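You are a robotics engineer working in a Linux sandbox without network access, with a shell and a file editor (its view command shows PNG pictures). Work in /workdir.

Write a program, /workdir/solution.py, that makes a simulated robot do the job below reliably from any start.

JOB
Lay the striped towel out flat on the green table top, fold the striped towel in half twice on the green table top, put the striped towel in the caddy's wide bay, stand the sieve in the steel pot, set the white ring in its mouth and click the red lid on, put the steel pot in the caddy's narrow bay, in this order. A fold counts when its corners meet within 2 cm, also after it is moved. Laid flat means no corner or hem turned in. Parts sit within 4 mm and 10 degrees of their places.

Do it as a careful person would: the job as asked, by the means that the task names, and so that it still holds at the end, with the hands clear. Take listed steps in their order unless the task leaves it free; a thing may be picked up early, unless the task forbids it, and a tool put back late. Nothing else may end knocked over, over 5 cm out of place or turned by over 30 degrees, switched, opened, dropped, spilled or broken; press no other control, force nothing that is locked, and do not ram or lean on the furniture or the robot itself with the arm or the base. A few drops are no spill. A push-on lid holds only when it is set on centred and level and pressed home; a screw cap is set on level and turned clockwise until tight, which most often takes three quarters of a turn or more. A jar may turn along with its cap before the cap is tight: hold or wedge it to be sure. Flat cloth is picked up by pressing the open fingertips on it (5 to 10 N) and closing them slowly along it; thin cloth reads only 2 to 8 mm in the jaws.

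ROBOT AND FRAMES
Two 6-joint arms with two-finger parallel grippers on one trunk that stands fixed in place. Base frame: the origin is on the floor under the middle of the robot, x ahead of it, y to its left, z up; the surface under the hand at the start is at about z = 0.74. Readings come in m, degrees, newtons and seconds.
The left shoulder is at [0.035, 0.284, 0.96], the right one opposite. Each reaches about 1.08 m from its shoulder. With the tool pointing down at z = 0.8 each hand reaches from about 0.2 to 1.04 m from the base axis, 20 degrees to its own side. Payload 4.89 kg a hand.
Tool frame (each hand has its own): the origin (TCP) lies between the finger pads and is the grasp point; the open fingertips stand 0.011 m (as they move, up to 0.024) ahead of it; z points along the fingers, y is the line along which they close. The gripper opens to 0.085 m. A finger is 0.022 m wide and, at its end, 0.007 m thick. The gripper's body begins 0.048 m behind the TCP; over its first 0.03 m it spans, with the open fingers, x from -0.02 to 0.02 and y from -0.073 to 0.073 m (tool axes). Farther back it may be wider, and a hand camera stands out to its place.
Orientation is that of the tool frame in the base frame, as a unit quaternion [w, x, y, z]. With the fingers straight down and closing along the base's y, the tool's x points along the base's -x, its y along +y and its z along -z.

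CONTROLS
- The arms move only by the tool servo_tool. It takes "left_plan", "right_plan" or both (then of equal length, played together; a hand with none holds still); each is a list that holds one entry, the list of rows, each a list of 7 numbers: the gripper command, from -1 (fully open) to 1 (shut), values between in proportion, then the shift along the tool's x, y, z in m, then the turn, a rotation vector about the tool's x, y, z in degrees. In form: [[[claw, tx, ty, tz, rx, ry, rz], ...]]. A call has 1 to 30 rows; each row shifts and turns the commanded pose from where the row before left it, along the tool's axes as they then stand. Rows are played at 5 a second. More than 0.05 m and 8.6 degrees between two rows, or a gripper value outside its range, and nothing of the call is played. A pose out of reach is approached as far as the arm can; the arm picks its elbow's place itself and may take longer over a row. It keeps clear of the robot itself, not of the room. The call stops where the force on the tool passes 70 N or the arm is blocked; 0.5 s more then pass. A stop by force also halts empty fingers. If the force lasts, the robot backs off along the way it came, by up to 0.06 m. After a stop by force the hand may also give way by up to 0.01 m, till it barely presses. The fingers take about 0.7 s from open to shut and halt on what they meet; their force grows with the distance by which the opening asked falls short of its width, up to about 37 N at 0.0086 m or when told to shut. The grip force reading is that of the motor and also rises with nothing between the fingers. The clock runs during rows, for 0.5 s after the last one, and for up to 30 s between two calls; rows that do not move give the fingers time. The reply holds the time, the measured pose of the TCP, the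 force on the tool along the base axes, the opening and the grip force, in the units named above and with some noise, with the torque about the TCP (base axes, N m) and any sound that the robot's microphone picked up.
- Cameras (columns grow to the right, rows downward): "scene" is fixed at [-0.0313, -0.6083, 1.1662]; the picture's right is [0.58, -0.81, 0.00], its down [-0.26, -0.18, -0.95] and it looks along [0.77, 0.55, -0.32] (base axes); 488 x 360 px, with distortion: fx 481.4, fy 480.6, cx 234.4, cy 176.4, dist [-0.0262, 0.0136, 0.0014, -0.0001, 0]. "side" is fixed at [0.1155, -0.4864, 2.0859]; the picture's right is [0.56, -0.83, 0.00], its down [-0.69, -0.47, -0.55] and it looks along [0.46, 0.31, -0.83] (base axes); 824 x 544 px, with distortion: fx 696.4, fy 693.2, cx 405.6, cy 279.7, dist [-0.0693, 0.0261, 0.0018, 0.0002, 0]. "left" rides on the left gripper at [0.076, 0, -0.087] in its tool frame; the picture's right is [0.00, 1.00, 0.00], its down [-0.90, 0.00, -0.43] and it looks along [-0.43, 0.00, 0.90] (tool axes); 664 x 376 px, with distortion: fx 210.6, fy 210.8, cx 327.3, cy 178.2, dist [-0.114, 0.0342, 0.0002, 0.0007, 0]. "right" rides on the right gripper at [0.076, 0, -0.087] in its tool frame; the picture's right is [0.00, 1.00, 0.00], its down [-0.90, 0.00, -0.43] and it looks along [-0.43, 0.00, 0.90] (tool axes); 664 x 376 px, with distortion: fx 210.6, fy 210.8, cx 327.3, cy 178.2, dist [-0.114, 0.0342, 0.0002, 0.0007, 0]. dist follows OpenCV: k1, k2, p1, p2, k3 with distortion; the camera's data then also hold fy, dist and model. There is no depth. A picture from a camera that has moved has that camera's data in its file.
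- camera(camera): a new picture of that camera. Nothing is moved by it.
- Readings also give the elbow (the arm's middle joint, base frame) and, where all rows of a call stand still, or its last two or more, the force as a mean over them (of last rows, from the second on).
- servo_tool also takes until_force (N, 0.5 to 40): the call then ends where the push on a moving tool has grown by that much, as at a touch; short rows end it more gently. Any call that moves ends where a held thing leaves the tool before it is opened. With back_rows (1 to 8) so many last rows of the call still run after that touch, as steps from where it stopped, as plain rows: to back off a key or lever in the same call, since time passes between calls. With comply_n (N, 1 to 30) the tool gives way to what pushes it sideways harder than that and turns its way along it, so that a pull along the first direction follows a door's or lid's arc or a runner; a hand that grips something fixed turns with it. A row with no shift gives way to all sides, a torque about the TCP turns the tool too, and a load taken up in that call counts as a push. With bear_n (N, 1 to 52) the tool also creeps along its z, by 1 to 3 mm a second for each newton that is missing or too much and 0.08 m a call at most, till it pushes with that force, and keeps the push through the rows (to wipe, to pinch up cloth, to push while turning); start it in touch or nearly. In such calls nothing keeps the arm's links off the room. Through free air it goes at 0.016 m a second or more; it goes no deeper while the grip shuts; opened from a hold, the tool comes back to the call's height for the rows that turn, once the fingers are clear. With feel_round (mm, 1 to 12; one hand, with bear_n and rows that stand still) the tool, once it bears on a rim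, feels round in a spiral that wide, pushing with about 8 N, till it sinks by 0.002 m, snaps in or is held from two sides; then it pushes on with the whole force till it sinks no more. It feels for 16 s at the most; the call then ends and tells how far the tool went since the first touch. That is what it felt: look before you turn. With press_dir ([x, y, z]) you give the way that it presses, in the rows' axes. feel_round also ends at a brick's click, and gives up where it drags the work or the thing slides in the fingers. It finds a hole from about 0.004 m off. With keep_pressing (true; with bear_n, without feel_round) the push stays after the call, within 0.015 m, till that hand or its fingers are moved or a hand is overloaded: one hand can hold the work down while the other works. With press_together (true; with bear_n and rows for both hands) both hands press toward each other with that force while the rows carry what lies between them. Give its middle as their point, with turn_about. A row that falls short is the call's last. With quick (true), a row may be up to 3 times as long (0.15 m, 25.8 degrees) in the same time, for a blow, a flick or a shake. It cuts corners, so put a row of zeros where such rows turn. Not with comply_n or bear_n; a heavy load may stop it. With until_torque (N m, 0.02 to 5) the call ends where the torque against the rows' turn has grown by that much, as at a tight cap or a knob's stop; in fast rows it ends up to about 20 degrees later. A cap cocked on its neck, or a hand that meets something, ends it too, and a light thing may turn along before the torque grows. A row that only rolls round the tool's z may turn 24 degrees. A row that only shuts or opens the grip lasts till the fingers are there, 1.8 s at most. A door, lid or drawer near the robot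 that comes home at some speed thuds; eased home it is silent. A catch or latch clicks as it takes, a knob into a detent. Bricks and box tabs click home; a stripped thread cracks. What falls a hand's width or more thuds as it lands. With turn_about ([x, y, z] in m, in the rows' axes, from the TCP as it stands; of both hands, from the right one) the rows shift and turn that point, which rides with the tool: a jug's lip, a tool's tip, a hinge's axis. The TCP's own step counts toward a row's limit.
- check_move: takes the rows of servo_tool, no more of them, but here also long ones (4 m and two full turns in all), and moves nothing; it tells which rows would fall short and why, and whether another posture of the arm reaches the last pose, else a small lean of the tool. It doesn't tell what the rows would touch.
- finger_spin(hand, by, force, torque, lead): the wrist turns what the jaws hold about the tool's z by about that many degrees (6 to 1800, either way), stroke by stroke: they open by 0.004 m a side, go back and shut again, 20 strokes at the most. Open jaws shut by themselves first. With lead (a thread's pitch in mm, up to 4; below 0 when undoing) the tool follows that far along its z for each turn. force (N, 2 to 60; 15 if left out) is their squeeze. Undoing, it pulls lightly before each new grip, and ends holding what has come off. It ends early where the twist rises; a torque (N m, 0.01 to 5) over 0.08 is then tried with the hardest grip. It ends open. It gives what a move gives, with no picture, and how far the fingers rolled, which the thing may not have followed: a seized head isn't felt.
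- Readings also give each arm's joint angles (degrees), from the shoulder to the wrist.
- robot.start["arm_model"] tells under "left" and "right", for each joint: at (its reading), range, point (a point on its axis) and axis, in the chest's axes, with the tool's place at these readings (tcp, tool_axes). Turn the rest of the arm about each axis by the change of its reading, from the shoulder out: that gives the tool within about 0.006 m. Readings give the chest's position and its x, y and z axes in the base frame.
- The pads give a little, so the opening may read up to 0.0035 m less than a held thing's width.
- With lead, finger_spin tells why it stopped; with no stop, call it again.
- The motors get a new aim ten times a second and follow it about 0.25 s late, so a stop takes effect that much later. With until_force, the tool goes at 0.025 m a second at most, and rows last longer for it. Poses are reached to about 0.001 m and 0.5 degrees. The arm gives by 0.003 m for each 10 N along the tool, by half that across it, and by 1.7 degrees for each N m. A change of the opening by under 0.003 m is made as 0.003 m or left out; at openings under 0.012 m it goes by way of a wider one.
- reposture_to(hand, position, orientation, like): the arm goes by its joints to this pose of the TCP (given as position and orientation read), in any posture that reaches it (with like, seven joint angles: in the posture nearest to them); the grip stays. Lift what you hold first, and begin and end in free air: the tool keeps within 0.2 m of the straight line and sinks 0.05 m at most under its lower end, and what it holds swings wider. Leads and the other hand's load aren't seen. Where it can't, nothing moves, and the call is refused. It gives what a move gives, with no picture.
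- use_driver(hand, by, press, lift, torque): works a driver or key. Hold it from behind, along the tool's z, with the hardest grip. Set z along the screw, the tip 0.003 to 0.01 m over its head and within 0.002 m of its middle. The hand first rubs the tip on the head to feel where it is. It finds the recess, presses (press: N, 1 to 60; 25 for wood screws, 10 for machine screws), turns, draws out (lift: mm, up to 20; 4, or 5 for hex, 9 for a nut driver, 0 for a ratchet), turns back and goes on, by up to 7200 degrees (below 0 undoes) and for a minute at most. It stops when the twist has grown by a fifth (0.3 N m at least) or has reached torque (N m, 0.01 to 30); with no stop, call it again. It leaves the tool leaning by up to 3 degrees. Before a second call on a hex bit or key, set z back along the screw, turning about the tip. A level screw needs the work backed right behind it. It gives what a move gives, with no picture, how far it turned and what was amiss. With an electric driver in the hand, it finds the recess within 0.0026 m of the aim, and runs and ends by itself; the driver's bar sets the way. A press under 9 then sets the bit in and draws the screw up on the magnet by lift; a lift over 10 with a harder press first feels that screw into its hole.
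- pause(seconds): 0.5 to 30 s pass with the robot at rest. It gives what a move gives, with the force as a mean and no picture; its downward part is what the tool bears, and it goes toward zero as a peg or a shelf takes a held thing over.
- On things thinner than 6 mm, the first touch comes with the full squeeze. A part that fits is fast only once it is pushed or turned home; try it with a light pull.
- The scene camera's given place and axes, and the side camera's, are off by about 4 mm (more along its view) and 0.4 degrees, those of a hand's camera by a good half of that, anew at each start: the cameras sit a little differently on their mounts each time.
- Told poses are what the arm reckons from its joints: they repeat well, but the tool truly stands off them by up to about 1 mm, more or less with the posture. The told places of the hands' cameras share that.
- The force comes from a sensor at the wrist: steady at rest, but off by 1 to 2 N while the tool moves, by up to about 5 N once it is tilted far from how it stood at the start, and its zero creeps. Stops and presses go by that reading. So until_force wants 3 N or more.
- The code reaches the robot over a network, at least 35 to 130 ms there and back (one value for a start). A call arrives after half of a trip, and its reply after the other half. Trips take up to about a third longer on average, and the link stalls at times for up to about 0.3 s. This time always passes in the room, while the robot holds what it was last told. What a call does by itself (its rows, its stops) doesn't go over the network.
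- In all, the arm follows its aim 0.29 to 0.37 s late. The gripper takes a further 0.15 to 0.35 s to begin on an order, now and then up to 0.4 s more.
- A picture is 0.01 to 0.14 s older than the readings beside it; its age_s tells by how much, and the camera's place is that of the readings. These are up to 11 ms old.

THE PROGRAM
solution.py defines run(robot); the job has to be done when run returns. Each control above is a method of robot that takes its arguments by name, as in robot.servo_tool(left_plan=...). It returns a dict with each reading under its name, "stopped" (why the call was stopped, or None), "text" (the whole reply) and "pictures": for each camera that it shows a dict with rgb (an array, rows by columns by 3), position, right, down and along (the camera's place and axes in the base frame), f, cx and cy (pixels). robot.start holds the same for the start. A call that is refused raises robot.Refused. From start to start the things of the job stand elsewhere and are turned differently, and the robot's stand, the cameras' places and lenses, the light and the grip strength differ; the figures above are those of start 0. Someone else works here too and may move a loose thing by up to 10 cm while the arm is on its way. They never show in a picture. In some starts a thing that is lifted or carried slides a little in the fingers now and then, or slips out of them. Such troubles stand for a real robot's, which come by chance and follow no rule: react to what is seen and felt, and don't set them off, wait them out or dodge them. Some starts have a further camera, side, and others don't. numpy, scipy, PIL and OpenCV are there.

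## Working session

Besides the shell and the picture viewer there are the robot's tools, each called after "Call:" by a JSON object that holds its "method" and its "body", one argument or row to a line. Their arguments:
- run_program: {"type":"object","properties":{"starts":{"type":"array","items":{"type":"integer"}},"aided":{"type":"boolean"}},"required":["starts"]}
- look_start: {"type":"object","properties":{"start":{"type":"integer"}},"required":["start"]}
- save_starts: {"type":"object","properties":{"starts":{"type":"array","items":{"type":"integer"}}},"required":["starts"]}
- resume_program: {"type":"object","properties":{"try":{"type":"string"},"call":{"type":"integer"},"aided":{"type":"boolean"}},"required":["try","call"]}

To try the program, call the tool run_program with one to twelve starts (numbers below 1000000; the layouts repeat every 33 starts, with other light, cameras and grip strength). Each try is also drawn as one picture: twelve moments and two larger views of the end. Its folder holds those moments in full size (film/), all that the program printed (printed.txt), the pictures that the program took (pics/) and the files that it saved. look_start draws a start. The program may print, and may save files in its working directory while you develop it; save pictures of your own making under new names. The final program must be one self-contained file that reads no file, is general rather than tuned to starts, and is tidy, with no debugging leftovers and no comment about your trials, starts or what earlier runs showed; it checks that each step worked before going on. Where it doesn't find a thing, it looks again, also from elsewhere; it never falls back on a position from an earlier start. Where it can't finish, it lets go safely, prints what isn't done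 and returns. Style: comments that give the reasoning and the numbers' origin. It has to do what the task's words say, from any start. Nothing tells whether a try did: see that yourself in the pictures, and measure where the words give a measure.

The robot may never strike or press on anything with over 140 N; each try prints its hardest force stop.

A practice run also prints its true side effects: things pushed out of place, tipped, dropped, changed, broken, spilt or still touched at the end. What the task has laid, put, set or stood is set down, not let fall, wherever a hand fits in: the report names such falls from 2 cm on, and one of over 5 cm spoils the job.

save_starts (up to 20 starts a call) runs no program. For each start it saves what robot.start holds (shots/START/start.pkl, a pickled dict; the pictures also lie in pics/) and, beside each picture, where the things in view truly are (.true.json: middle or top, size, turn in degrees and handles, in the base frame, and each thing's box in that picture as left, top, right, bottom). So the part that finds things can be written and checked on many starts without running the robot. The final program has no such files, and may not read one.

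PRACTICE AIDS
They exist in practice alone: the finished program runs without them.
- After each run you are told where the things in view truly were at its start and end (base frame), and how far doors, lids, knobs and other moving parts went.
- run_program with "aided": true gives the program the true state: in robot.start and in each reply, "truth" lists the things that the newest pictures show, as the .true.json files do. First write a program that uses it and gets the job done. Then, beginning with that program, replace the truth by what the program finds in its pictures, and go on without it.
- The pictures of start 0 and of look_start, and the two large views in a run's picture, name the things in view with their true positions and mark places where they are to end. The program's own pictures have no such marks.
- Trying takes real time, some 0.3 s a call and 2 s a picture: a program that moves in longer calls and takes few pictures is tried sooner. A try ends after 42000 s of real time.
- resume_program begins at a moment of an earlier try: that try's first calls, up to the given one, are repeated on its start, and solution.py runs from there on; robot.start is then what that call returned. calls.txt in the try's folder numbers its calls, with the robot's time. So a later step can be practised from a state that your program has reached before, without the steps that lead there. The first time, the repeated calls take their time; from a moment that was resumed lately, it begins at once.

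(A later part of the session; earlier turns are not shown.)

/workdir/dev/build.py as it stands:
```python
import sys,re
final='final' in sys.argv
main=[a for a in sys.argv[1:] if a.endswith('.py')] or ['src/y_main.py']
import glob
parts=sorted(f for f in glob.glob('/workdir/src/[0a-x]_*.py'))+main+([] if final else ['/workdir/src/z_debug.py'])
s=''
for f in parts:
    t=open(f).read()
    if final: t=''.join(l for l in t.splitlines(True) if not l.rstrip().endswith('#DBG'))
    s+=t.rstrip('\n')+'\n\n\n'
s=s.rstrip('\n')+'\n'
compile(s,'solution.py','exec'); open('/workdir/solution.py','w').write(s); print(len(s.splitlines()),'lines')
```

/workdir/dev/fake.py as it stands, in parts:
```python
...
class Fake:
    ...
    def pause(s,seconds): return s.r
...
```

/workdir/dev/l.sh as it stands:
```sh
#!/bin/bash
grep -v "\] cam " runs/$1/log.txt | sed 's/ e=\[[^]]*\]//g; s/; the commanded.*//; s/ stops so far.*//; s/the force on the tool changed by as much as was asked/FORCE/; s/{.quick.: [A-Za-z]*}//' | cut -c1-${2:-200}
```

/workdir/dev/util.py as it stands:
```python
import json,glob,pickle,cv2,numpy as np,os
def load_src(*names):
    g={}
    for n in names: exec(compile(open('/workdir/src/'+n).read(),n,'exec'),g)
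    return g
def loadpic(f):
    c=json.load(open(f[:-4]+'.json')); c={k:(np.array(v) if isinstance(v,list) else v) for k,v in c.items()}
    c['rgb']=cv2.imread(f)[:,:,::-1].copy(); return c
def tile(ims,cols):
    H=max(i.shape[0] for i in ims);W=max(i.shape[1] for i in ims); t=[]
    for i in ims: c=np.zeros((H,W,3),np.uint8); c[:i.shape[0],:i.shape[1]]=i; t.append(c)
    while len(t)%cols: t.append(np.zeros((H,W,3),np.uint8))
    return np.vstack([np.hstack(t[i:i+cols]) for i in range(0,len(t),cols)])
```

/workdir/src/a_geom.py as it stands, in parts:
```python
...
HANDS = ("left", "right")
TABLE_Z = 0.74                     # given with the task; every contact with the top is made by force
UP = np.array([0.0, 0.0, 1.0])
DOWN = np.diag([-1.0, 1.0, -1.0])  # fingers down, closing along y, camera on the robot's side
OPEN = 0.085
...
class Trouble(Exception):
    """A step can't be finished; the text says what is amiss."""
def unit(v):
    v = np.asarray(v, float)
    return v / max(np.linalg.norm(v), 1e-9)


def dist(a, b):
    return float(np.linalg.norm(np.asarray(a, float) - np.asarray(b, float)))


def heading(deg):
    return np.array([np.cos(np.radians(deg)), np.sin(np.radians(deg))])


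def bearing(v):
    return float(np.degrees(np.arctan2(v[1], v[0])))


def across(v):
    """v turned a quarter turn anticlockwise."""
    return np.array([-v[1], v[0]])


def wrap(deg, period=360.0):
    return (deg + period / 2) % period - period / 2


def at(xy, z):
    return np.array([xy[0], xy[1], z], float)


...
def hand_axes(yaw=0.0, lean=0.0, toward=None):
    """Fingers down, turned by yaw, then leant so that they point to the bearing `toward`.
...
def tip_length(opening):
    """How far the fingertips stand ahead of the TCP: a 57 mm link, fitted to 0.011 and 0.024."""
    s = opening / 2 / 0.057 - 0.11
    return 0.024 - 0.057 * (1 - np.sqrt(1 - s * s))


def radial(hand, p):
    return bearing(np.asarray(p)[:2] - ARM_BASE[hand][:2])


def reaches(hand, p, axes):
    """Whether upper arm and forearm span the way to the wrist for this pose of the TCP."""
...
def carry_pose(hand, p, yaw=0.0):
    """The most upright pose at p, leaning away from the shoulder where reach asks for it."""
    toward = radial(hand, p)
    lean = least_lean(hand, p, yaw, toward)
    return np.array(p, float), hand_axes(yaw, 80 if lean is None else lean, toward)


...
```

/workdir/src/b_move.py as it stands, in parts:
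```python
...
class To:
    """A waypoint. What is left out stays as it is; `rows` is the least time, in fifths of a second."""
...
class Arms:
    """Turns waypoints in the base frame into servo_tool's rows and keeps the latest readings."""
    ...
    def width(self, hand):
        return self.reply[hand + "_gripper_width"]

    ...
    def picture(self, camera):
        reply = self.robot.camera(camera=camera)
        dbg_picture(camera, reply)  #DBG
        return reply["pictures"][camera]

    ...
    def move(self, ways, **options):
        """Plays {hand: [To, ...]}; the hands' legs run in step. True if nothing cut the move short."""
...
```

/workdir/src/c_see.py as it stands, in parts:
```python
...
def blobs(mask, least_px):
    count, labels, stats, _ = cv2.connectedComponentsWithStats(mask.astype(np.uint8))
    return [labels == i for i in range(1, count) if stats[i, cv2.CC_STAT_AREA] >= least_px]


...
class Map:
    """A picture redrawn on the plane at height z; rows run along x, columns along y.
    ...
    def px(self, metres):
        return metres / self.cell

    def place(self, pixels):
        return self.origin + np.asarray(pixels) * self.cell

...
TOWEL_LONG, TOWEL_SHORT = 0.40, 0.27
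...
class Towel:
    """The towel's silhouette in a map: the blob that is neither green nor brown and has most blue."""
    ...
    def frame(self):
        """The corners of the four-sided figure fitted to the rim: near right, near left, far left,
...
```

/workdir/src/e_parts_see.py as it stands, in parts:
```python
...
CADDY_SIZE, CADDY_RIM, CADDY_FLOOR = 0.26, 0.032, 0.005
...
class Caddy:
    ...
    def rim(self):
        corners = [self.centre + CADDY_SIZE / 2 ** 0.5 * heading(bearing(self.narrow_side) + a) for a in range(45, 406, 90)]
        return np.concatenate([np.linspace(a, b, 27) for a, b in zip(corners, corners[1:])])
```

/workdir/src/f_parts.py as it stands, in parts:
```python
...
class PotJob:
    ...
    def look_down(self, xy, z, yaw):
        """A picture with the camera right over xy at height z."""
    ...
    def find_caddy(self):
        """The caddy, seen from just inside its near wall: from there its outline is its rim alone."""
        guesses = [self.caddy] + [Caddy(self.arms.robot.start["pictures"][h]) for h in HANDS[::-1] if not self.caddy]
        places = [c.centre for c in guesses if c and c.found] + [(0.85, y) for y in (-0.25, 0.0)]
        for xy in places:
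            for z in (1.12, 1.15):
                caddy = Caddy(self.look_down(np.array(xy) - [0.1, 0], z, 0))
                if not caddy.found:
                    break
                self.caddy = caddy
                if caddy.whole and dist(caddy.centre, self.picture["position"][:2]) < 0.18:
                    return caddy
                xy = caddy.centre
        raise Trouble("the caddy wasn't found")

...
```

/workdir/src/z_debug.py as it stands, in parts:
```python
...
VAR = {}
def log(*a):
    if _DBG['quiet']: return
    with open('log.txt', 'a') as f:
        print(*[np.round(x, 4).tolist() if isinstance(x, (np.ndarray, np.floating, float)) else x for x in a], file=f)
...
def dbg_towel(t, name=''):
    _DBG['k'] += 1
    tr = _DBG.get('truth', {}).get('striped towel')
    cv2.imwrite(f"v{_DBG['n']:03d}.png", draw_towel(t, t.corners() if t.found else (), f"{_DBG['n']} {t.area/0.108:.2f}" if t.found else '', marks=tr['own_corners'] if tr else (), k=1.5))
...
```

View /workdir/dev/m.png

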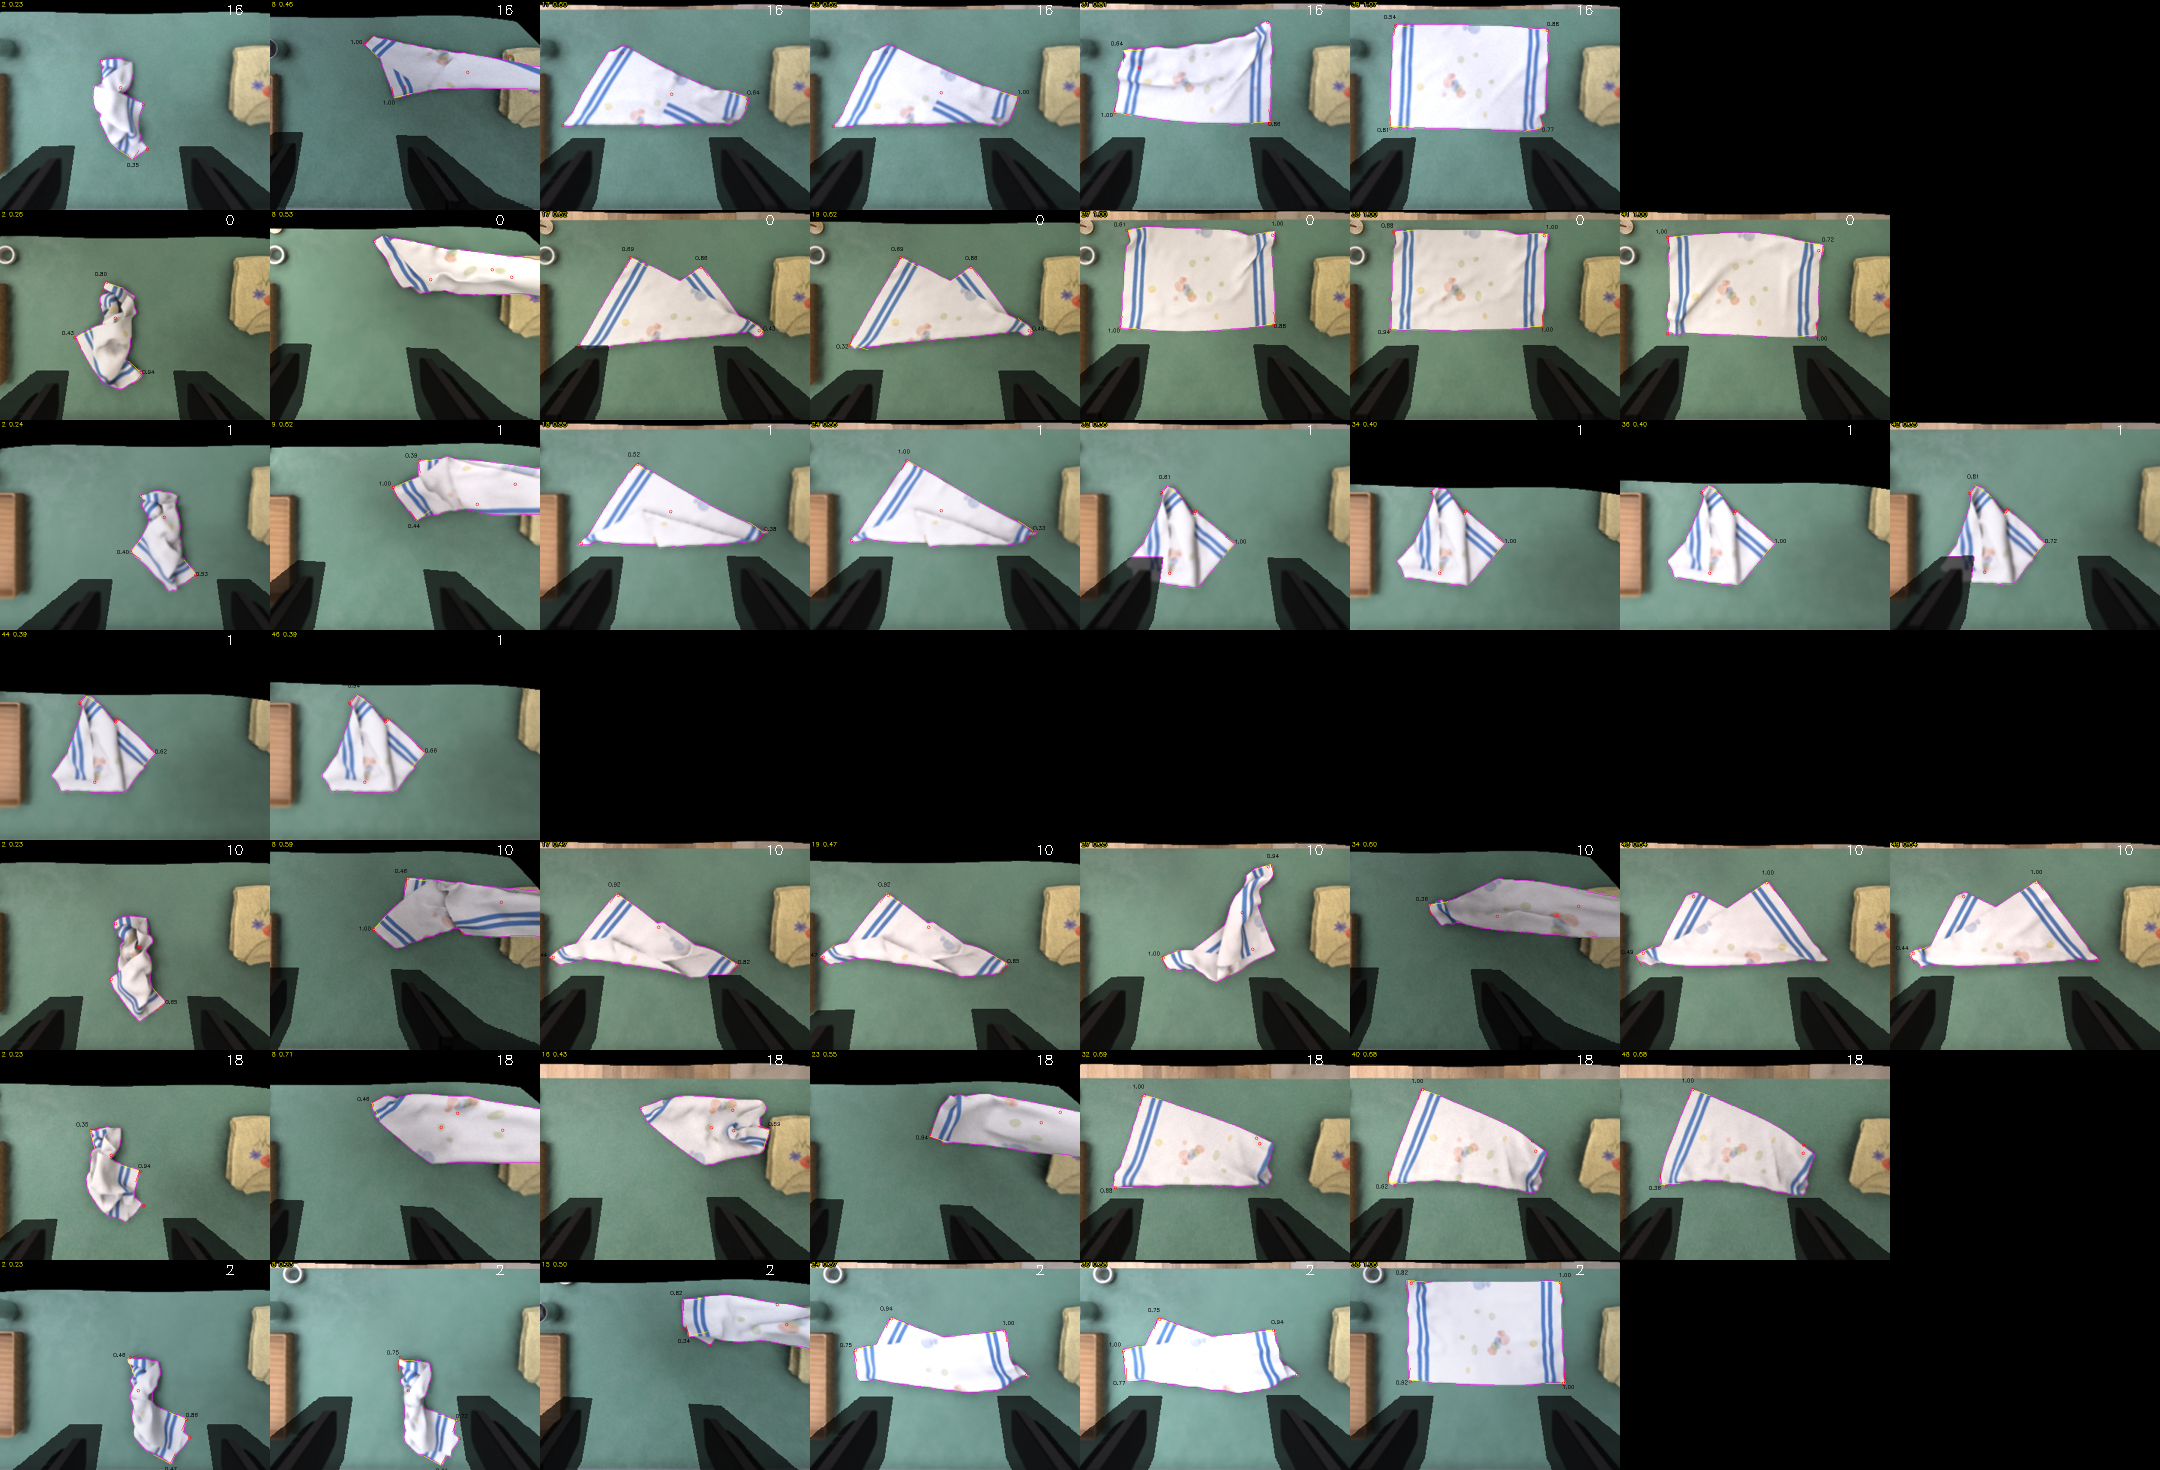

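```bash
cd /workdir; ls runs/014_start16/pics | grep png | tr '\n' ' '; bash dev/l.sh 014_start16 230 | head -50
```

```text
054_left.png 055_scene.png 060_left.png 061_right.png 063_left.png 064_right.png 068_left.png 069_right.png 071_left.png 072_right.png 074_scene.png 079_left.png 080_right.png 082_left.png 083_right.png 087_left.png 088_right.png 090_left.png 091_right.png 093_scene.png 099_left.png 100_right.png 102_left.png 103_right.png 107_left.png 108_right.png 110_left.png 111_right.png 114_left.png    TRUE [[0.922, -0.032, 0.741], [0.648, -0.019, 0.741], [0.66, 0.385, 0.741], [0.921, 0.372, 0.741]] open 0.98 top 0.752 d01,23,03,12,02,13 [274, 261, 404, 404, 492, 477]
TRIAL AB [(np.float64(-1.7013546053261273), 0), (np.float64(-1.7013546053261095), 0)]
[2] t=93.5 +93.5 4 rows  | l [0.671, 0.3499, 0.8387] F=[-0.1, 0.9, 0.3] w=0.0456 | r [0.6616, -0.0007, 0.8361] F=[-0.1, -0.6, 0.0] w=0.0452
[3] t=95.7 +2.2 3 rows  | l [0.6707, 0.3508, 0.7683] F=[0.5, 0.5, 0.5] w=0.0456 | r [0.6613, -0.0022, 0.7674] F=[-0.3, -0.1, 0.3] w=0.0452
[4] t=99.9 +4.2 10 rows {'bear_n': 7} | l [0.671, 0.3282, 0.7664] F=[-0.1, -0.2, 9.5] w=0.0035 | r [0.6628, 0.0207, 0.7652] F=[-0.6, -1.5, 9.0] w=0.0027
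   TRUE [[0.915, -0.037, 0.741], [0.661, 0.02, 0.751], [0.656, 0.343, 0.741], [0.915, 0.374, 0.741]] open 0.92 top 0.766 d01,23,03,12,02,13 [261, 261, 411, 323, 460, 436]
   TRUE [[0.915, -0.037, 0.741], [0.661, 0.02, 0.751], [0.656, 0.343, 0.741], [0.915, 0.374, 0.741]] open 0.92 top 0.766 d01,23,03,12,02,13 [261, 261, 411, 323, 460, 436]
[7] t=102.1 +2.2 6 rows  | l [0.6994, 0.3265, 0.8639] F=[-0.2, 0.2, -0.0] w=0.0031 | r [0.6917, 0.0192, 0.8624] F=[0.2, 0.0, 0.4] w=0.0027
   TRUE [[0.912, -0.026, 0.741], [0.689, 0.019, 0.848], [0.684, 0.327, 0.824], [0.9, 0.382, 0.741]] open 0.8 top 0.862 d01,23,03,12,02,13 [251, 238, 408, 309, 428, 433]
   TRUE [[0.912, -0.026, 0.741], [0.689, 0.019, 0.848], [0.684, 0.327, 0.824], [0.9, 0.382, 0.741]] open 0.8 top 0.862 d01,23,03,12,02,13 [251, 238, 408, 309, 428, 433]
[10] t=104.4 +2.3 6 rows  | l [0.6701, 0.3285, 0.7671] F=[0.2, -0.1, 5.0] w=0.0031 | r [0.6623, 0.0206, 0.7656] F=[-0.4, -0.4, 3.9] w=0.0027
[11] t=107.1 +2.7 10 rows {'bear_n': 4} | l [0.6703, 0.3532, 0.7629] F=[0.0, 0.0, 0.6] w=0.0503 | r [0.6609, -0.0041, 0.7624] F=[-0.5, 0.6, 1.0] w=0.0495
   TRUE [[0.913, -0.027, 0.741], [0.647, 0.002, 0.741], [0.643, 0.343, 0.741], [0.901, 0.382, 0.741]] open 0.94 top 0.758 d01,23,03,12,02,13 [268, 261, 409, 341, 458, 457]
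   TRUE [[0.913, -0.027, 0.741], [0.647, 0.002, 0.741], [0.643, 0.343, 0.741], [0.901, 0.382, 0.741]] open 0.94 top 0.758 d01,23,03,12,02,13 [268, 261, 409, 341, 458, 457]
[14] t=108.7 +1.6 3 rows  | l [0.6712, 0.3281, 0.8171] F=[0.1, 0.4, -0.1] w=0.0503 | r [0.6631, 0.0206, 0.8155] F=[0.0, -0.2, -0.5] w=0.0495
   TRUE [[0.913, -0.027, 0.741], [0.647, 0.002, 0.741], [0.638, 0.354, 0.741], [0.901, 0.382, 0.741]] open 0.95 top 0.758 d01,23,03,12,02,13 [268, 264, 409, 352, 470, 457]
   TRUE [[0.913, -0.027, 0.741], [0.647, 0.002, 0.741], [0.638, 0.354, 0.741], [0.901, 0.382, 0.741]] open 0.95 top 0.758 d01,23,03,12,02,13 [268, 264, 409, 352, 470, 457]
[17] t=110.4 +1.7 2 rows  | l [0.6712, 0.3281, 0.8876] F=[0.2, 0.0, 0.3] w=0.0503 | r [0.6627, 0.0202, 0.8853] F=[-0.2, 0.7, 0.2] w=0.0495
   TRUE [[0.913, -0.027, 0.741], [0.647, 0.002, 0.741], [0.638, 0.354, 0.741], [0.901, 0.382, 0.741]] open 0.95 top 0.758 d01,23,03,12,02,13 [268, 264, 409, 352, 470, 457]
TRIAL CD [(np.float64(-41.12119632339549), 0), (np.float64(83.77804122599751), 4)]
[19] t=112.6 +2.2 5 rows  | l [0.8786, 0.3556, 0.8363] F=[-0.3, 0.1, 1.0] w=0.0464 | r [0.8954, -0.0143, 0.8368] F=[-0.1, 0.1, -0.6] w=0.0398
[20] t=114.0 +1.4 3 rows  | l [0.8791, 0.3563, 0.7668] F=[-0.3, -0.2, 0.7] w=0.0464 | r [0.8968, -0.0103, 0.7672] F=[0.4, -0.1, -0.1] w=0.0398
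[21] t=117.4 +3.4 10 rows {'bear_n': 7} | l [0.8641, 0.3397, 0.7651] F=[0.7, 0.6, 7.6] w=0.0027 | r [0.8776, -0.0079, 0.7661] F=[1.4, -0.3, 7.9] w=0.0031
   TRUE [[0.876, -0.028, 0.743], [0.647, 0.002, 0.741], [0.637, 0.354, 0.741], [0.872, 0.348, 0.74]] open 0.91 top 0.763 d01,23,03,12,02,13 [231, 235, 376, 352, 451, 413]
   TRUE [[0.876, -0.028, 0.743], [0.647, 0.002, 0.741], [0.637, 0.354, 0.741], [0.872, 0.348, 0.74]] open 0.91 top 0.763 d01,23,03,12,02,13 [231, 235, 376, 352, 451, 413]
[24] t=119.6 +2.2 6 rows  | l [0.8336, 0.3385, 0.8633] F=[0.1, -0.2, -0.1] w=0.0027 | r [0.8465, -0.0082, 0.8624] F=[-0.2, 0.1, -0.1] w=0.0031
   TRUE [[0.845, -0.028, 0.839], [0.654, -0.004, 0.741], [0.638, 0.356, 0.741], [0.838, 0.342, 0.829]] open 0.76 top 0.858 d01,23,03,12,02,13 [216, 219, 370, 360, 447, 402]
   TRUE [[0.845, -0.028, 0.839], [0.654, -0.004, 0.741], [0.638, 0.356, 0.741], [0.838, 0.342, 0.829]] open 0.76 top 0.858 d01,23,03,12,02,13 [216, 219, 370, 360, 447, 402]
[27] t=121.8 +2.2 6 rows  | l [0.8635, 0.3394, 0.7653] F=[-0.8, -0.1, 2.4] w=0.0027 | r [0.8774, -0.0078, 0.7664] F=[-0.3, -0.7, 3.8] w=0.0031
[28] t=124.6 +2.8 10 rows {'bear_n': 4} | l [0.8801, 0.358, 0.7622] F=[-0.5, -0.1, 0.5] w=0.0503 | r [0.8982, -0.0103, 0.7639] F=[-0.4, -0.3, 3.6] w=0.0449
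   TRUE [[0.907, -0.032, 0.741], [0.654, -0.004, 0.741], [0.639, 0.359, 0.741], [0.901, 0.38, 0.74]] open 0.94 top 0.756 d01,23,03,12,02,13 [255, 263, 412, 363, 474, 457]
   TRUE [[0.907, -0.032, 0.741], [0.654, -0.004, 0.741], [0.639, 0.359, 0.741], [0.901, 0.38, 0.74]] open 0.94 top 0.756 d01,23,03,12,02,13 [255, 263, 412, 363, 474, 457]
[31] t=126.3 +1.7 3 rows  | l [0.8639, 0.3393, 0.8149] F=[0.1, 0.0, 0.0] w=0.0499 | r [0.8785, -0.0079, 0.8159] F=[0.5, 0.1, -0.1] w=0.0449
   TRUE [[0.913, -0.03, 0.741], [0.654, -0.004, 0.741], [0.639, 0.359, 0.741], [0.901, 0.377, 0.744]] open 0.94 top 0.756 d01,23,03,12,02,13 [260, 263, 407, 363, 476, 454]
   TRUE [[0.913, -0.03, 0.741], [0.654, -0.004, 0.741], [0.639, 0.359, 0.741], [0.901, 0.377, 0.744]] open 0.94 top 0.756 d01,23,03,12,02,13 [260, 263, 407, 363, 476, 454]
[34] t=128.0 +1.7 2 rows  | l [0.8637, 0.3396, 0.8848] F=[-0.1, 0.7, 0.3] w=0.0499 | r [0.8782, -0.0085, 0.8858] F=[0.2, 0.0, -0.4] w=0.0449
   TRUE [[0.913, -0.03, 0.741], [0.654, -0.004, 0.741], [0.639, 0.359, 0.741], [0.901, 0.377, 0.744]] open 0.94 top 0.756 d01,23,03,12,02,13 [260, 263, 407, 363, 476, 454]
TRIAL EG [(np.float64(-86.06982445427457), 0), (np.float64(2.3662479914557935), 0)]
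[36] t=130.2 +2.2 5 rows  | l [0.6676, 0.3458, 0.837] F=[0.4, -0.1, 0.6] w=0.0402 | r [0.667, 0.0037, 0.8386] F=[0.1, -0.3, -0.1] w=0.025
[37] t=131.5 +1.3 3 rows  | l [0.6676, 0.3462, 0.7674] F=[0.0, -0.4, 0.4] w=0.0402 | r [0.6676, 0.0037, 0.7678] F=[-0.1, -0.4, 0.6] w=0.025
[38] t=135.0 +3.5 10 rows {'bear_n': 7} | l [0.6881, 0.3473, 0.7653] F=[-0.5, -0.2, 8.2] w=0.0125 | r [0.6673, 0.0167, 0.7658] F=[0.3, -0.8, 6.4] w=0.0023
[39] t=136.2 +1.2 pause | l [0.6881, 0.3473, 0.7653] F=[0.1, -1.7, 8.9] w=0.0125 | r [0.6673, 0.0168, 0.7658] F=[0.1, -0.8, 6.3] w=0.0023
   TRUE [[0.907, -0.034, 0.741], [0.652, 0.002, 0.741], [0.683, 0.371, 0.757], [0.906, 0.375, 0.744]] open 0.91 top 0.762 d01,23,03,12,02,13 [258, 223, 409, 371, 463, 451]
   TRUE [[0.907, -0.034, 0.741], [0.652, 0.002, 0.741], [0.683, 0.371, 0.757], [0.906, 0.375, 0.744]] open 0.91 top 0.762 d01,23,03,12,02,13 [258, 223, 409, 371, 463, 451]
[42] t=138.4 +2.2 6 rows  | l [0.7178, 0.3463, 0.863] F=[-0.2, -0.1, -0.2] w=0.0125 | r [0.6963, 0.0156, 0.8641] F=[0.1, -0.2, -0.2] w=0.0023
   TRUE [[0.9, -0.037, 0.741], [0.682, 0.015, 0.825], [0.712, 0.366, 0.863], [0.908, 0.371, 0.744]] open 0.79 top 0.863 d01,23,03,12,02,13 [239, 229, 408, 354, 461, 429]
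   TRUE [[0.9, -0.037, 0.741], [0.682, 0.015, 0.825], [0.712, 0.366, 0.863], [0.908, 0.371, 0.744]] open 0.79 top 0.863 d01,23,03,12,02,13 [239, 229, 408, 354, 461, 429]
[45] t=140.6 +2.2 6 rows  | l [0.6879, 0.3476, 0.7657] F=[0.1, -0.2, 4.0] w=0.0121 | r [0.6669, 0.0165, 0.7667] F=[0.2, 0.5, 2.2] w=0.0023
[46] t=143.4 +2.8 10 rows {'bear_n': 4} | l [0.6651, 0.3455, 0.7626] F=[-0.1, -0.1, 1.7] w=0.0456 | r [0.6672, 0.0014, 0.7652] F=[0.2, 1.1, 3.6] w=0.0293
   TRUE [[0.9, -0.037, 0.741], [0.656, -0.023, 0.741], [0.643, 0.37, 0.745], [0.908, 0.372, 0.744]] open 0.95 top 0.753 d01,23,03,12,02,13 [244, 265, 409, 393, 481, 469]
```

```bash
cd /workdir; python3 - <<'E'
import cv2,numpy as np,sys
sys.path.insert(0,'dev'); from util import tile
fs=['080_right','083_right','088_right','091_right','099_left','102_left','107_left','110_left']
ims=[]
for f in fs:
    im=cv2.imread(f'runs/014_start16/pics/{f}.png')[150:290,230:430]
    im=cv2.resize(im,None,fx=2.4,fy=2.4,interpolation=cv2.INTER_CUBIC); cv2.putText(im,f,(4,14),0,0.5,(0,255,255),1); ims.append(im)
cv2.imwrite('dev/m.png',tile(ims,4))
E
```

```text
(no output)
```

View /workdir/dev/m.png

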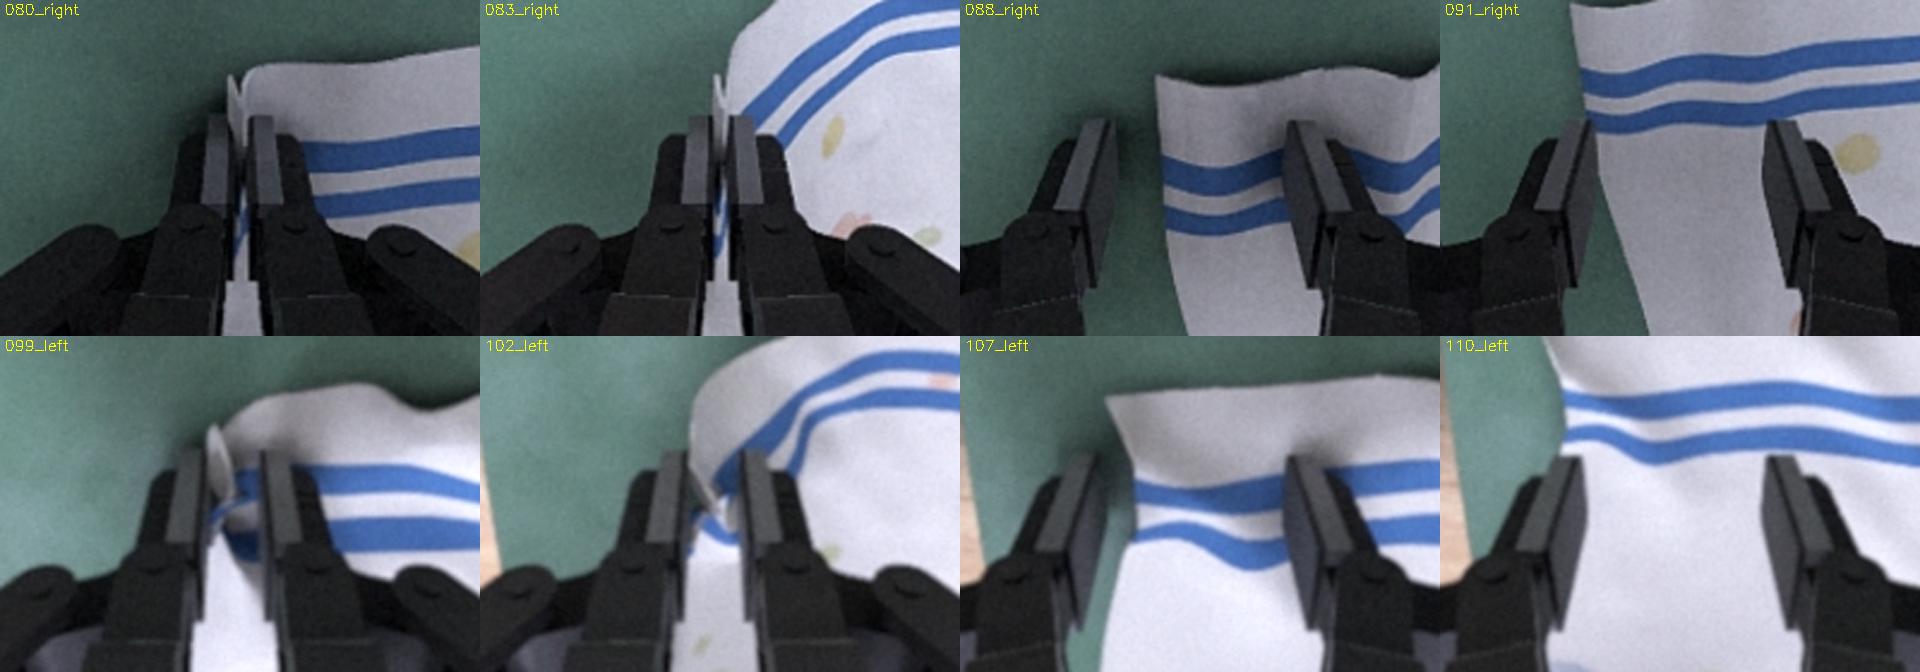

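```bash
cd /workdir; cp src/d_towel.py dev/old_d_towel.py; cat > src/d_towel.py <<'E'
# ----------------------------------------------------------------------------------------------
# Handling the towel
# ----------------------------------------------------------------------------------------------

BITE = 0.034        # of a hem goes into the jaws, as a small loop that springs flat again when let go
INSET = 0.018       # from the corner along the hem, so that the 22 mm finger is wholly on the cloth
LAYER = 0.002       # the towel's thickness
MOST_LEAN = 40      # at the table; more, and the hand's camera would come within 3 cm of it
AHEAD = np.array([1.0, 0.0])
PARKED = {"left": To((0.6, 0.42, 1.02), DOWN, OPEN), "right": To((0.62, -0.25, 1.02), DOWN, OPEN)}


def tip_pose(xy, height, yaw, lean, opening=0.0):
    """The pose at which the fingertips' lowest edge is `height` over the table at xy."""
    axes = hand_axes(yaw, lean)
    ends = at(xy, TABLE_Z + height) + 0.011 * np.sign(lean) * -axes[:, 0] * min(1, abs(lean) / 15)
    return ends - tip_length(opening) * axes[:, 2], axes


def table_lean(hand, xy, yaw, height=0.02):
    """The least lean about the closing line that brings the fingertips to xy, or None."""
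    for lean in sorted(range(-MOST_LEAN, MOST_LEAN + 1, 2), key=abs):
        if reaches(hand, *tip_pose(xy, height, yaw, lean)):
            return lean
    return None


def low_pose(hand, xy, height, yaw):
    lean = table_lean(hand, xy, yaw, max(height, 0.02))
    if lean is None:
        return carry_pose(hand, at(xy, TABLE_Z + height + 0.024), yaw)
    return tip_pose(xy, height, yaw, lean)


class Pinch:
    """A place to pinch cloth. The inner finger comes down at `anchor` and stays there, so that the
    rest of the towel isn't pulled; the other comes down further along `outward` and sweeps in."""

    def __init__(self, hand, anchor, outward, opening, slack=45):
        self.hand, self.anchor, self.opening = hand, np.asarray(anchor, float), opening
        ahead = radial(hand, anchor) + (20 if hand == "right" else -20)
        best = ahead + wrap(bearing(outward) - 90 - ahead, 180)
        away = radial(hand, anchor) + 180 * round((best - radial(hand, anchor)) / 180)
        # Where reach is short, the closing line is turned so that the lean is away from the shoulder.
        for given in range(0, slack + 1, 5):
            self.yaw = best + np.sign(away - best) * given
            side = heading(self.yaw + 90)
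            self.outward = side if side @ outward > 0 else -side
            self.lean = table_lean(hand, self.anchor + self.outward * opening / 2, self.yaw)
            if self.lean is not None:
                break

    def possible(self):
        return self.lean is not None


def hem_pinch(hand, place, outward, slack=0, bite=BITE, beyond=0.004):
    """A pinch across the hem at `place`; the outer finger starts just off the cloth."""
    return Pinch(hand, place - bite * outward, outward, bite + beyond, slack)


def corner_pinch(hand, corner):
    """A pinch that straddles a corner 2.2 cm in from its tip, where it is as wide as the jaws."""
    centre = corner.xy + 0.022 * corner.inward
    pinch = Pinch(hand, centre, across(corner.inward), 0.044, slack=90)
    pinch.anchor = centre - pinch.outward * pinch.opening / 2
    return pinch


def facing(hand, yaw, direction, wanted):
    """The yaw that turns a direction in the held cloth as wanted, as far as the wrist comfortably goes."""
    ahead = 20 if hand == "right" else -20
    return ahead + np.clip(wrap(yaw + bearing(wanted) - bearing(direction) - ahead), -125, 125)


class TowelJob:
    def __init__(self, arms):
        self.arms = arms
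        self.front = self.right = self.left = None      # the free part of the table
        self.middle = None                              # where the towel is laid out

    # ---- looking

    def look(self, near, hand="left", height=1.05, park=True, layers=1):
        """The towel as seen from above. `near` is about where its middle is."""
        arms = self.arms
        for attempt in range(4):
            # The picture is clear of the fingers from 0.19 behind the TCP to 0.18 ahead of it.
            ways = {hand: [To(*carry_pose(hand, at(near, height)), OPEN)]}
            if park:
                ways.update({h: [PARKED[h]] for h in HANDS if h != hand})
            arms.move(ways, quick=True)
            towel = Towel(Map(arms.picture(hand), TABLE_Z + layers * LAYER))
            dbg_towel(towel)  #DBG
            if towel.found and (towel.whole or attempt == 3 or not park):
                return towel
            if towel.found:
                near = (towel.rim.min(0) + towel.rim.max(0)) / 2
                near[0] = min(near[0] - 0.02 * attempt, 0.92)
            height += 0.04
        raise Trouble("the towel wasn't found on the table")

    def survey(self):
        """Finds the towel, the table's front edge and the free stretch between the other things."""
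        views = [Map(self.arms.robot.start["pictures"][h]) for h in HANDS]
        seen = [t for t in map(Towel, views) if t.found]
        near = max(seen, key=lambda t: t.area).centre if seen else np.array([0.85, 0.2])
        towel = self.look(np.array([min(near[0] - 0.06, 0.86), near[1]]))
        fronts = []
        for view in views + [towel.view]:
            strip = view.table & (np.abs(view.xy[..., 1] - towel.centre[1]) < 0.2)
            rows = np.flatnonzero(strip.sum(1) > view.px(0.15))
            if len(rows) and view.seen[max(rows[0] - 4, 0)].any():
                # From in front of the table, its 3 cm edge face is seen too, and drawn too near.
                edge = view.place([rows[0], 0])[0]
                fronts.append(edge + max(0, edge - view.eye[0]) * 0.03 / (view.eye[2] - TABLE_Z))
        self.front = max(fronts)
        things = towel.view.xy[np.any(blobs(towel.obstacles, 0.0004 / towel.view.cell ** 2), 0)]
        things = things[(things[:, 0] > self.front + 0.02) & (things[:, 0] < self.front + 0.4)]
        ys = things[:, 1]
        self.right = max(ys[ys < towel.centre[1]], default=towel.centre[1] - 0.3)
        self.left = min(ys[ys > towel.centre[1]], default=towel.centre[1] + 0.3)
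        self.middle = np.array([self.front + 0.025 + TOWEL_SHORT / 2, (self.left + self.right) / 2])
        log('survey', fronts, self.right, self.left, self.middle)  #DBG
        return towel

    # ---- taking hold and letting go

    def pinch(self, *pinches, layers=1):
        """Presses the open fingertips on the cloth and closes them along it; True if all hold cloth."""
        arms = self.arms
        over, down, shut = {}, {}, {}
        for p in pinches:
            centre = p.anchor + p.outward * p.opening / 2
            ready, axes = tip_pose(centre, 0.003 + layers * LAYER, p.yaw, p.lean, p.opening)
            over[p.hand] = [To(ready - 0.05 * axes[:, 2] + 0.02 * UP, axes, p.opening)]
            down[p.hand] = [To(ready + 0.012 * UP, rows=2), To(ready)]
            shut[p.hand] = [To(ready - 0.004 * UP), To(rows=2),
                            To(ready - 0.004 * UP - at(p.outward, 0) * p.opening / 2, opening=0, rows=5), To(rows=2)]
        arms.move(over, quick=True)
        if not arms.move(down):
            return False
        arms.move(shut, bear_n=7)
        if any(arms.width(p.hand) > 0.012 for p in pinches):
            arms.pause()
        return self.holding(*[p.hand for p in pinches])

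    def holding(self, *hands):
        """Cloth reads 2 to 8 mm in the jaws, empty jaws 0."""
        return all(self.arms.width(h) > 0.0008 for h in hands)

    def let_go(self, outward, opening=BITE + 0.012, sweep=0.0):
        """Opens so that the inner finger stays on the cloth and the pinched loop unrolls outward."""
        arms, ways = self.arms, {}
        for hand, direction in outward.items():
            p, axes = arms.aim[hand]
            side = axes[:, 1] * np.sign(axes[:2, 1] @ direction)
            p = p + at(side, 0) * opening / 2 * abs(unit(side[:2]) @ direction)
            q = p + at(direction, 0) * sweep
            ways[hand] = [To(p, opening=opening, rows=4), To(rows=2), To(p + 0.003 * UP), To(q + 0.003 * UP, rows=3 if sweep else 1),
                          To(q - 0.03 * axes[:, 2] + 0.01 * UP, rows=2), To(q - 0.05 * axes[:, 2] + 0.08 * UP)]
        arms.move(ways)

    # ---- folding

    def fold_over(self, pinches, targets, layers, tilts):
        """Carries pinched cloth to the targets, low enough that the lower half isn't dragged."""
        arms, ways = self.arms, {}
        if not self.pinch(*pinches, layers=layers):
            self.let_go({p.hand: p.outward for p in pinches})
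            return False
        dbg_pics(arms, [p.hand for p in pinches])  #DBG
        for p, target, tilt in zip(pinches, targets, tilts):
            span, ways[p.hand] = dist(p.anchor, target), []
            for part, height in ((0.1, 0.1), (0.3, 0.26), (0.5, 0.33), (0.7, 0.26), (0.9, 0.1), (1, 0)):
                xy = p.anchor + part * (target - p.anchor)
                pos, axes = low_pose(p.hand, xy, (2 * layers + 1) * LAYER + height * span, p.yaw)
                if tilt:
                    lean = tilt * min(1, part / 0.7)
                    axes = hand_axes(p.yaw, lean, bearing(p.outward))
                    pos = at(xy, TABLE_Z + (2 * layers + 1) * LAYER + height * span + 0.009 * np.sin(np.radians(lean))) - 0.024 * axes[:, 2]
                ways[p.hand].append(To(pos, axes, rows=2))
        arms.move(ways)
        dbg_pics(arms, [p.hand for p in pinches])  #DBG
        ways = {}
        for p, tilt in zip(pinches, tilts):
            pos, axes = arms.aim[p.hand]
            out = -at(p.outward, 0)
            w = p.opening + 0.008
            if tilt:
                side = axes[:, 1] * np.sign(axes[2, 1])
                q = pos + side * 0.015
                ways[p.hand] = [To(q, opening=0.03, rows=4), To(rows=2), To(q + 0.05 * out + 0.005 * UP, rows=4)]
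            else:
                q = pos + out * w / 2
                ways[p.hand] = [To(q - 0.003 * UP, opening=w, rows=4), To(rows=2), To(q + 0.012 * UP + 0.01 * out, rows=4)]
        arms.move(ways)
        dbg_pics(arms, [p.hand for p in pinches])  #DBG
        arms.move({h: [To(arms.aim[h][0] + 0.04 * UP, rows=2), To(arms.aim[h][0] + 0.13 * UP)] for h in ways})
        return True

    def fold_lengthwise(self, towel):
        near_right, near_left, far_left, far_right = towel.frame()
        along = unit(near_left + far_left - near_right - far_right)
        away = -across(along)
        pinches = [hem_pinch(h, c - s * along * INSET, away) for h, c, s in zip(HANDS, (far_left, far_right), (1, -1))]
        targets = [c - s * along * INSET + BITE * away for c, s in zip((near_left, near_right), (1, -1))]
        log('fold1', towel.frame(), [(p.yaw, p.lean) for p in pinches])  #DBG
        self.fold_over(pinches, targets, 1, VAR['tilt1'])

    def fold_across(self, towel):
        near_right, near_left, far_left, far_right = towel.frame()
        along = unit(near_left + far_left - near_right - far_right)
        bite = VAR['bite2']
        pinch = hem_pinch("left", (near_left + far_left) / 2, along, bite=bite, beyond=VAR['beyond2'])
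        target = (near_right + far_right) / 2 + bite * along
        log('fold2', towel.frame(), pinch.yaw, pinch.lean)  #DBG
        self.fold_over([pinch], [target], 2, [VAR['tilt2']])

    # ---- putting away

    def stow(self, towel, caddy):
        arms = self.arms
        near_right, near_left, far_left, far_right = towel.frame()
        along = unit(near_left + far_left - near_right - far_right)
        length = dist(near_left + far_left, near_right + far_right) / 2
        bite = VAR['bite3']
        pinch = hem_pinch("right", (near_right + far_right) / 2, -along, bite=bite, beyond=VAR['beyond3'])
        log('stow', towel.frame(), pinch.yaw, pinch.lean)  #DBG
        arms.move({"left": [PARKED["left"]]}, quick=True)
        if not self.pinch(pinch, layers=4):
            return self.let_go({"right": pinch.outward})
        dbg_pics(arms, ["right"])  #DBG
        inward = across(caddy.narrow_side)
        inward = inward * np.sign(inward[0])
        yaw = pinch.yaw + bearing(inward) - bearing(along)
        hang = length - bite
        end = caddy.wide_bay - (length / 2 - bite) * inward

        def station(xy, height, yaw, rows):
            return To(*carry_pose("right", at(xy, TABLE_Z + height + 0.024), yaw), rows=rows)

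        top = hang + 0.09
        arms.move({"right": [station(pinch.anchor + 0.03 * along, 0.05, pinch.yaw, 2),
                             station(pinch.anchor + 0.7 * hang * along, hang, pinch.yaw, 4),
                             station(pinch.anchor + 0.7 * hang * along, top, pinch.yaw, 2),
                             station(end + (hang + 0.005) * inward, top, yaw, 14), To(rows=3)]})
        dbg_pics(arms, ["right", "side"])  #DBG
        floor = CADDY_FLOOR + 4 * LAYER
        arms.move({"right": [station(end + (hang + 0.005) * inward, hang + 0.03, yaw, 3),
                             station(end + (hang - 0.04) * inward, hang - 0.025, yaw, 3),
                             station(end + 0.03 * inward, floor + 0.035, yaw, 6),
                             station(end, floor + 0.002, yaw, 3)]})
        dbg_pics(arms, ["right"])  #DBG
        self.let_go({"right": -inward}, bite + 0.004)
E
cat >> src/z_debug.py <<'E'
def dbg_pics(arms, cams):
    for c in cams:
        try: arms.picture(c)
        except Exception as e: log('nocam', c)
E
cat > dev/x2.py <<'E'
def run(robot):
    VAR.update(tilt1=[40,0],tilt2=0,bite2=0.04,beyond2=0.004,bite3=0.045,beyond3=0.004)
    log(VAR)
    arms=Arms(robot); job=TowelJob(arms); pot=PotJob(arms)
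    try:
        t=job.look(np.array([0.79,0.17]))
        job.fold_lengthwise(t); t=job.look(np.array([0.73,0.17]),height=1.0,layers=2); log('FOLD1')
        job.fold_across(t); t=job.look(np.array([0.73,0.1]),height=0.98,layers=4); log('FOLD2',t.frame())
        arms.move({"left":[PARKED["left"]]},quick=True)
        caddy=pot.find_caddy()
        job.stow(t,caddy)
        pot.look_down(caddy.wide_bay-[0.03,0],1.05,0)
    except Trouble as e: log('TROUBLE',e)
E
sed -i 's/        guesses = \[self.caddy\] + \[Caddy(self.arms.robot.start\["pictures"\]\[h\]) for h in HANDS\[::-1\] if not self.caddy\]/        guesses = [self.caddy] + [Caddy(self.arms.robot.start["pictures"][h]) for h in HANDS[::-1] if not self.caddy and h in self.arms.robot.start["pictures"]]/' src/f_parts.py
python3 dev/build.py dev/x2.py; P=runs/005_start16/pics; python3 dev/fake.py 16 $P/053_left.png $P/053_left.png; tail -22 /tmp/fake/log.txt | cut -c1-200
```

```text
1193 lines
caddy [0.8206, -0.1793] [-0.6544, -0.7562] [0.023399999365210533, 0.0, 0.08879999816417694, 0.02419999986886978]
[35] t=32.2 +0.9 2 rows {'quick': True} | r [0.7966, -0.18, 1.065] e=[0.0, -0.7, 2.0] F=[0.0, 0.0, 0.0] w=0.085
[36] cam right
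caddy 0.0937
caddy [0.8206, -0.1793] [-0.6544, -0.7562] [0.023399999365210533, 0.0, 0.08879999816417694, 0.02419999986886978]
[37] t=33.1 +0.9 2 rows {'quick': True} | r [0.826, -0.2507, 1.035] e=[0.0, -0.7, 2.0] F=[0.0, 0.0, 0.0] w=0.085
[38] cam right
caddy 0.0937
caddy [0.8206, -0.1793] [-0.6544, -0.7562] [0.023399999365210533, 0.0, 0.08879999816417694, 0.02419999986886978]
[39] t=34.0 +0.9 2 rows {'quick': True} | r [0.7966, -0.18, 1.065] e=[0.0, -0.7, 2.0] F=[0.0, 0.0, 0.0] w=0.085
[40] cam right
caddy 0.0937
caddy [0.8206, -0.1793] [-0.6544, -0.7562] [0.023399999365210533, 0.0, 0.08879999816417694, 0.02419999986886978]
[41] t=35.3 +1.3 4 rows {'quick': True} | r [0.826, -0.0007, 1.035] e=[0.0, -0.7, 2.0] F=[0.0, 0.0, 0.0] w=0.085
[42] cam right
caddy 0.0937
caddy [0.8206, -0.1793] [-0.6544, -0.7562] [0.023399999365210533, 0.0, 0.08879999816417694, 0.02419999986886978]
[43] t=36.6 +1.3 4 rows {'quick': True} | r [0.7966, -0.18, 1.065] e=[0.0, -0.7, 2.0] F=[0.0, 0.0, 0.0] w=0.085
[44] cam right
caddy 0.0937
caddy [0.8206, -0.1793] [-0.6544, -0.7562] [0.023399999365210533, 0.0, 0.08879999816417694, 0.02419999986886978]
TROUBLE the caddy wasn't found
```

```bash
cd /workdir; P=runs/005_start16/pics; ls runs/013_start2/pics | head -12 | tr '\n' ' '; C=$(ls runs/013_start2/pics/*_right.png | sed -n 2p); python3 dev/fake.py 16 $P/053_left.png $P/053_left.png $P/053_left.png $P/053_left.png $P/053_left.png $P/053_left.png $P/053_left.png $P/053_left.png $P/053_left.png $P/053_left.png $P/053_left.png $P/053_left.png $C; tail -12 /tmp/fake/log.txt | cut -c1-200
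```

```text
000_left.json 000_left.png 000_right.json 000_right.png 000_scene.json 000_scene.png 000_side.json 000_side.png 003_right.json 003_right.png 006_right.json 006_right.png [32] t=31.3 +1.3 4 rows {'quick': True} | r [0.7798, -0.0085, 0.844] e=[0.1, -0.7, 2.0] F=[0.0, 0.0, 0.0] w=0.049
[33] t=32.4 +1.1 3 rows  | r [0.7798, -0.0085, 0.774] e=[0.1, -0.7, 2.0] F=[0.0, 0.0, 0.0] w=0.049
[34] t=34.9 +2.5 10 rows {'bear_n': 7} | r [0.7804, 0.016, 0.77] e=[0.1, -0.7, 2.0] F=[0.0, 0.0, 0.0] w=0.003
[35] cam right
[36] t=41.4 +6.5 30 rows  | r [1.1111, -0.163, 1.2193] e=[0.0, 0.0, 2.1] F=[0.0, 0.0, 0.0] w=0.003
[37] cam right
[38] cam side
[39] t=45.7 +4.3 19 rows  | r [0.7429, -0.163, 0.7811] e=[-0.0, 0.0, 2.1] F=[0.0, 0.0, 0.0] w=0.003
[40] cam right
[41] t=48.6 +2.9 12 rows  | r [0.7184, -0.163, 0.9111] e=[-0.0, 0.0, 2.1] F=[0.0, 0.0, 0.0] w=0.049
[42] t=50.3 +1.7 6 rows {'quick': True} | r [0.948, -0.163, 0.9651] e=[0.0, 0.0, 2.1] F=[0.0, 0.0, 0.0] w=0.049
[43] cam right
```

Call:
{"method": "resume_program", "body": {
  "try": "005_start16",
  "call": 39,
  "aided": true
}}

```text
start 16: the program ran to its end; ended at 159 s after 46 calls; force stops 0; side effects: none; picture: runs/015_start16/film.png
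truly, at the start (base frame, m): striped towel middle [0.852, 0.172, 0.762], its own corners [[0.741, 0.129, 0.749], [0.813, 0.181, 0.741], [0.977, 0.252, 0.741], [0.858, 0.241, 0.741]], 20% lying open; green table top top [0.875, 0.15, 0.74], turned -90.0 degrees; caddy's wide bay top [0.905, -0.213, 0.745], turned -90.0 degrees; steel pot middle [0.709, -0.12, 0.768], turned 140.0 degrees; brass sieve middle [0.723, -0.205, 0.764], turned 48.0 degrees; splash ring middle [0.659, -0.348, 0.747], turned 145.0 degrees; washer lid middle [0.644, -0.24, 0.75], turned -13.0 degrees; caddy's narrow bay top [0.905, -0.34, 0.745], turned -90.0 degrees
truly, at the end (base frame, m): striped towel middle [0.916, -0.215, 0.759], its own corners [[0.807, -0.168, 0.746], [0.958, -0.214, 0.748], [0.829, -0.156, 0.783], [0.804, -0.161, 0.746]], 24% lying open; green table top top [0.875, 0.15, 0.74], turned -90.0 degrees; caddy's wide bay top [0.904, -0.213, 0.745], turned -90.0 degrees; steel pot middle [0.647, -0.131, 0.768], turned 141.0 degrees; brass sieve middle [0.723, -0.205, 0.764], turned 48.0 degrees; splash ring middle [0.659, -0.348, 0.747], turned 145.0 degrees; washer lid middle [0.644, -0.24, 0.75], turned -13.0 degrees; caddy's narrow bay top [0.904, -0.34, 0.745], turned -90.0 degrees; wooden caddy middle [0.904, -0.25, 0.756], turned -90.0 degrees; folded yellow t-shirt middle [0.808, 0.548, 0.77], turned -89.0 degrees; folded yellow t-shirt middle [0.803, 0.552, 0.75], turned -91.0 degrees
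```

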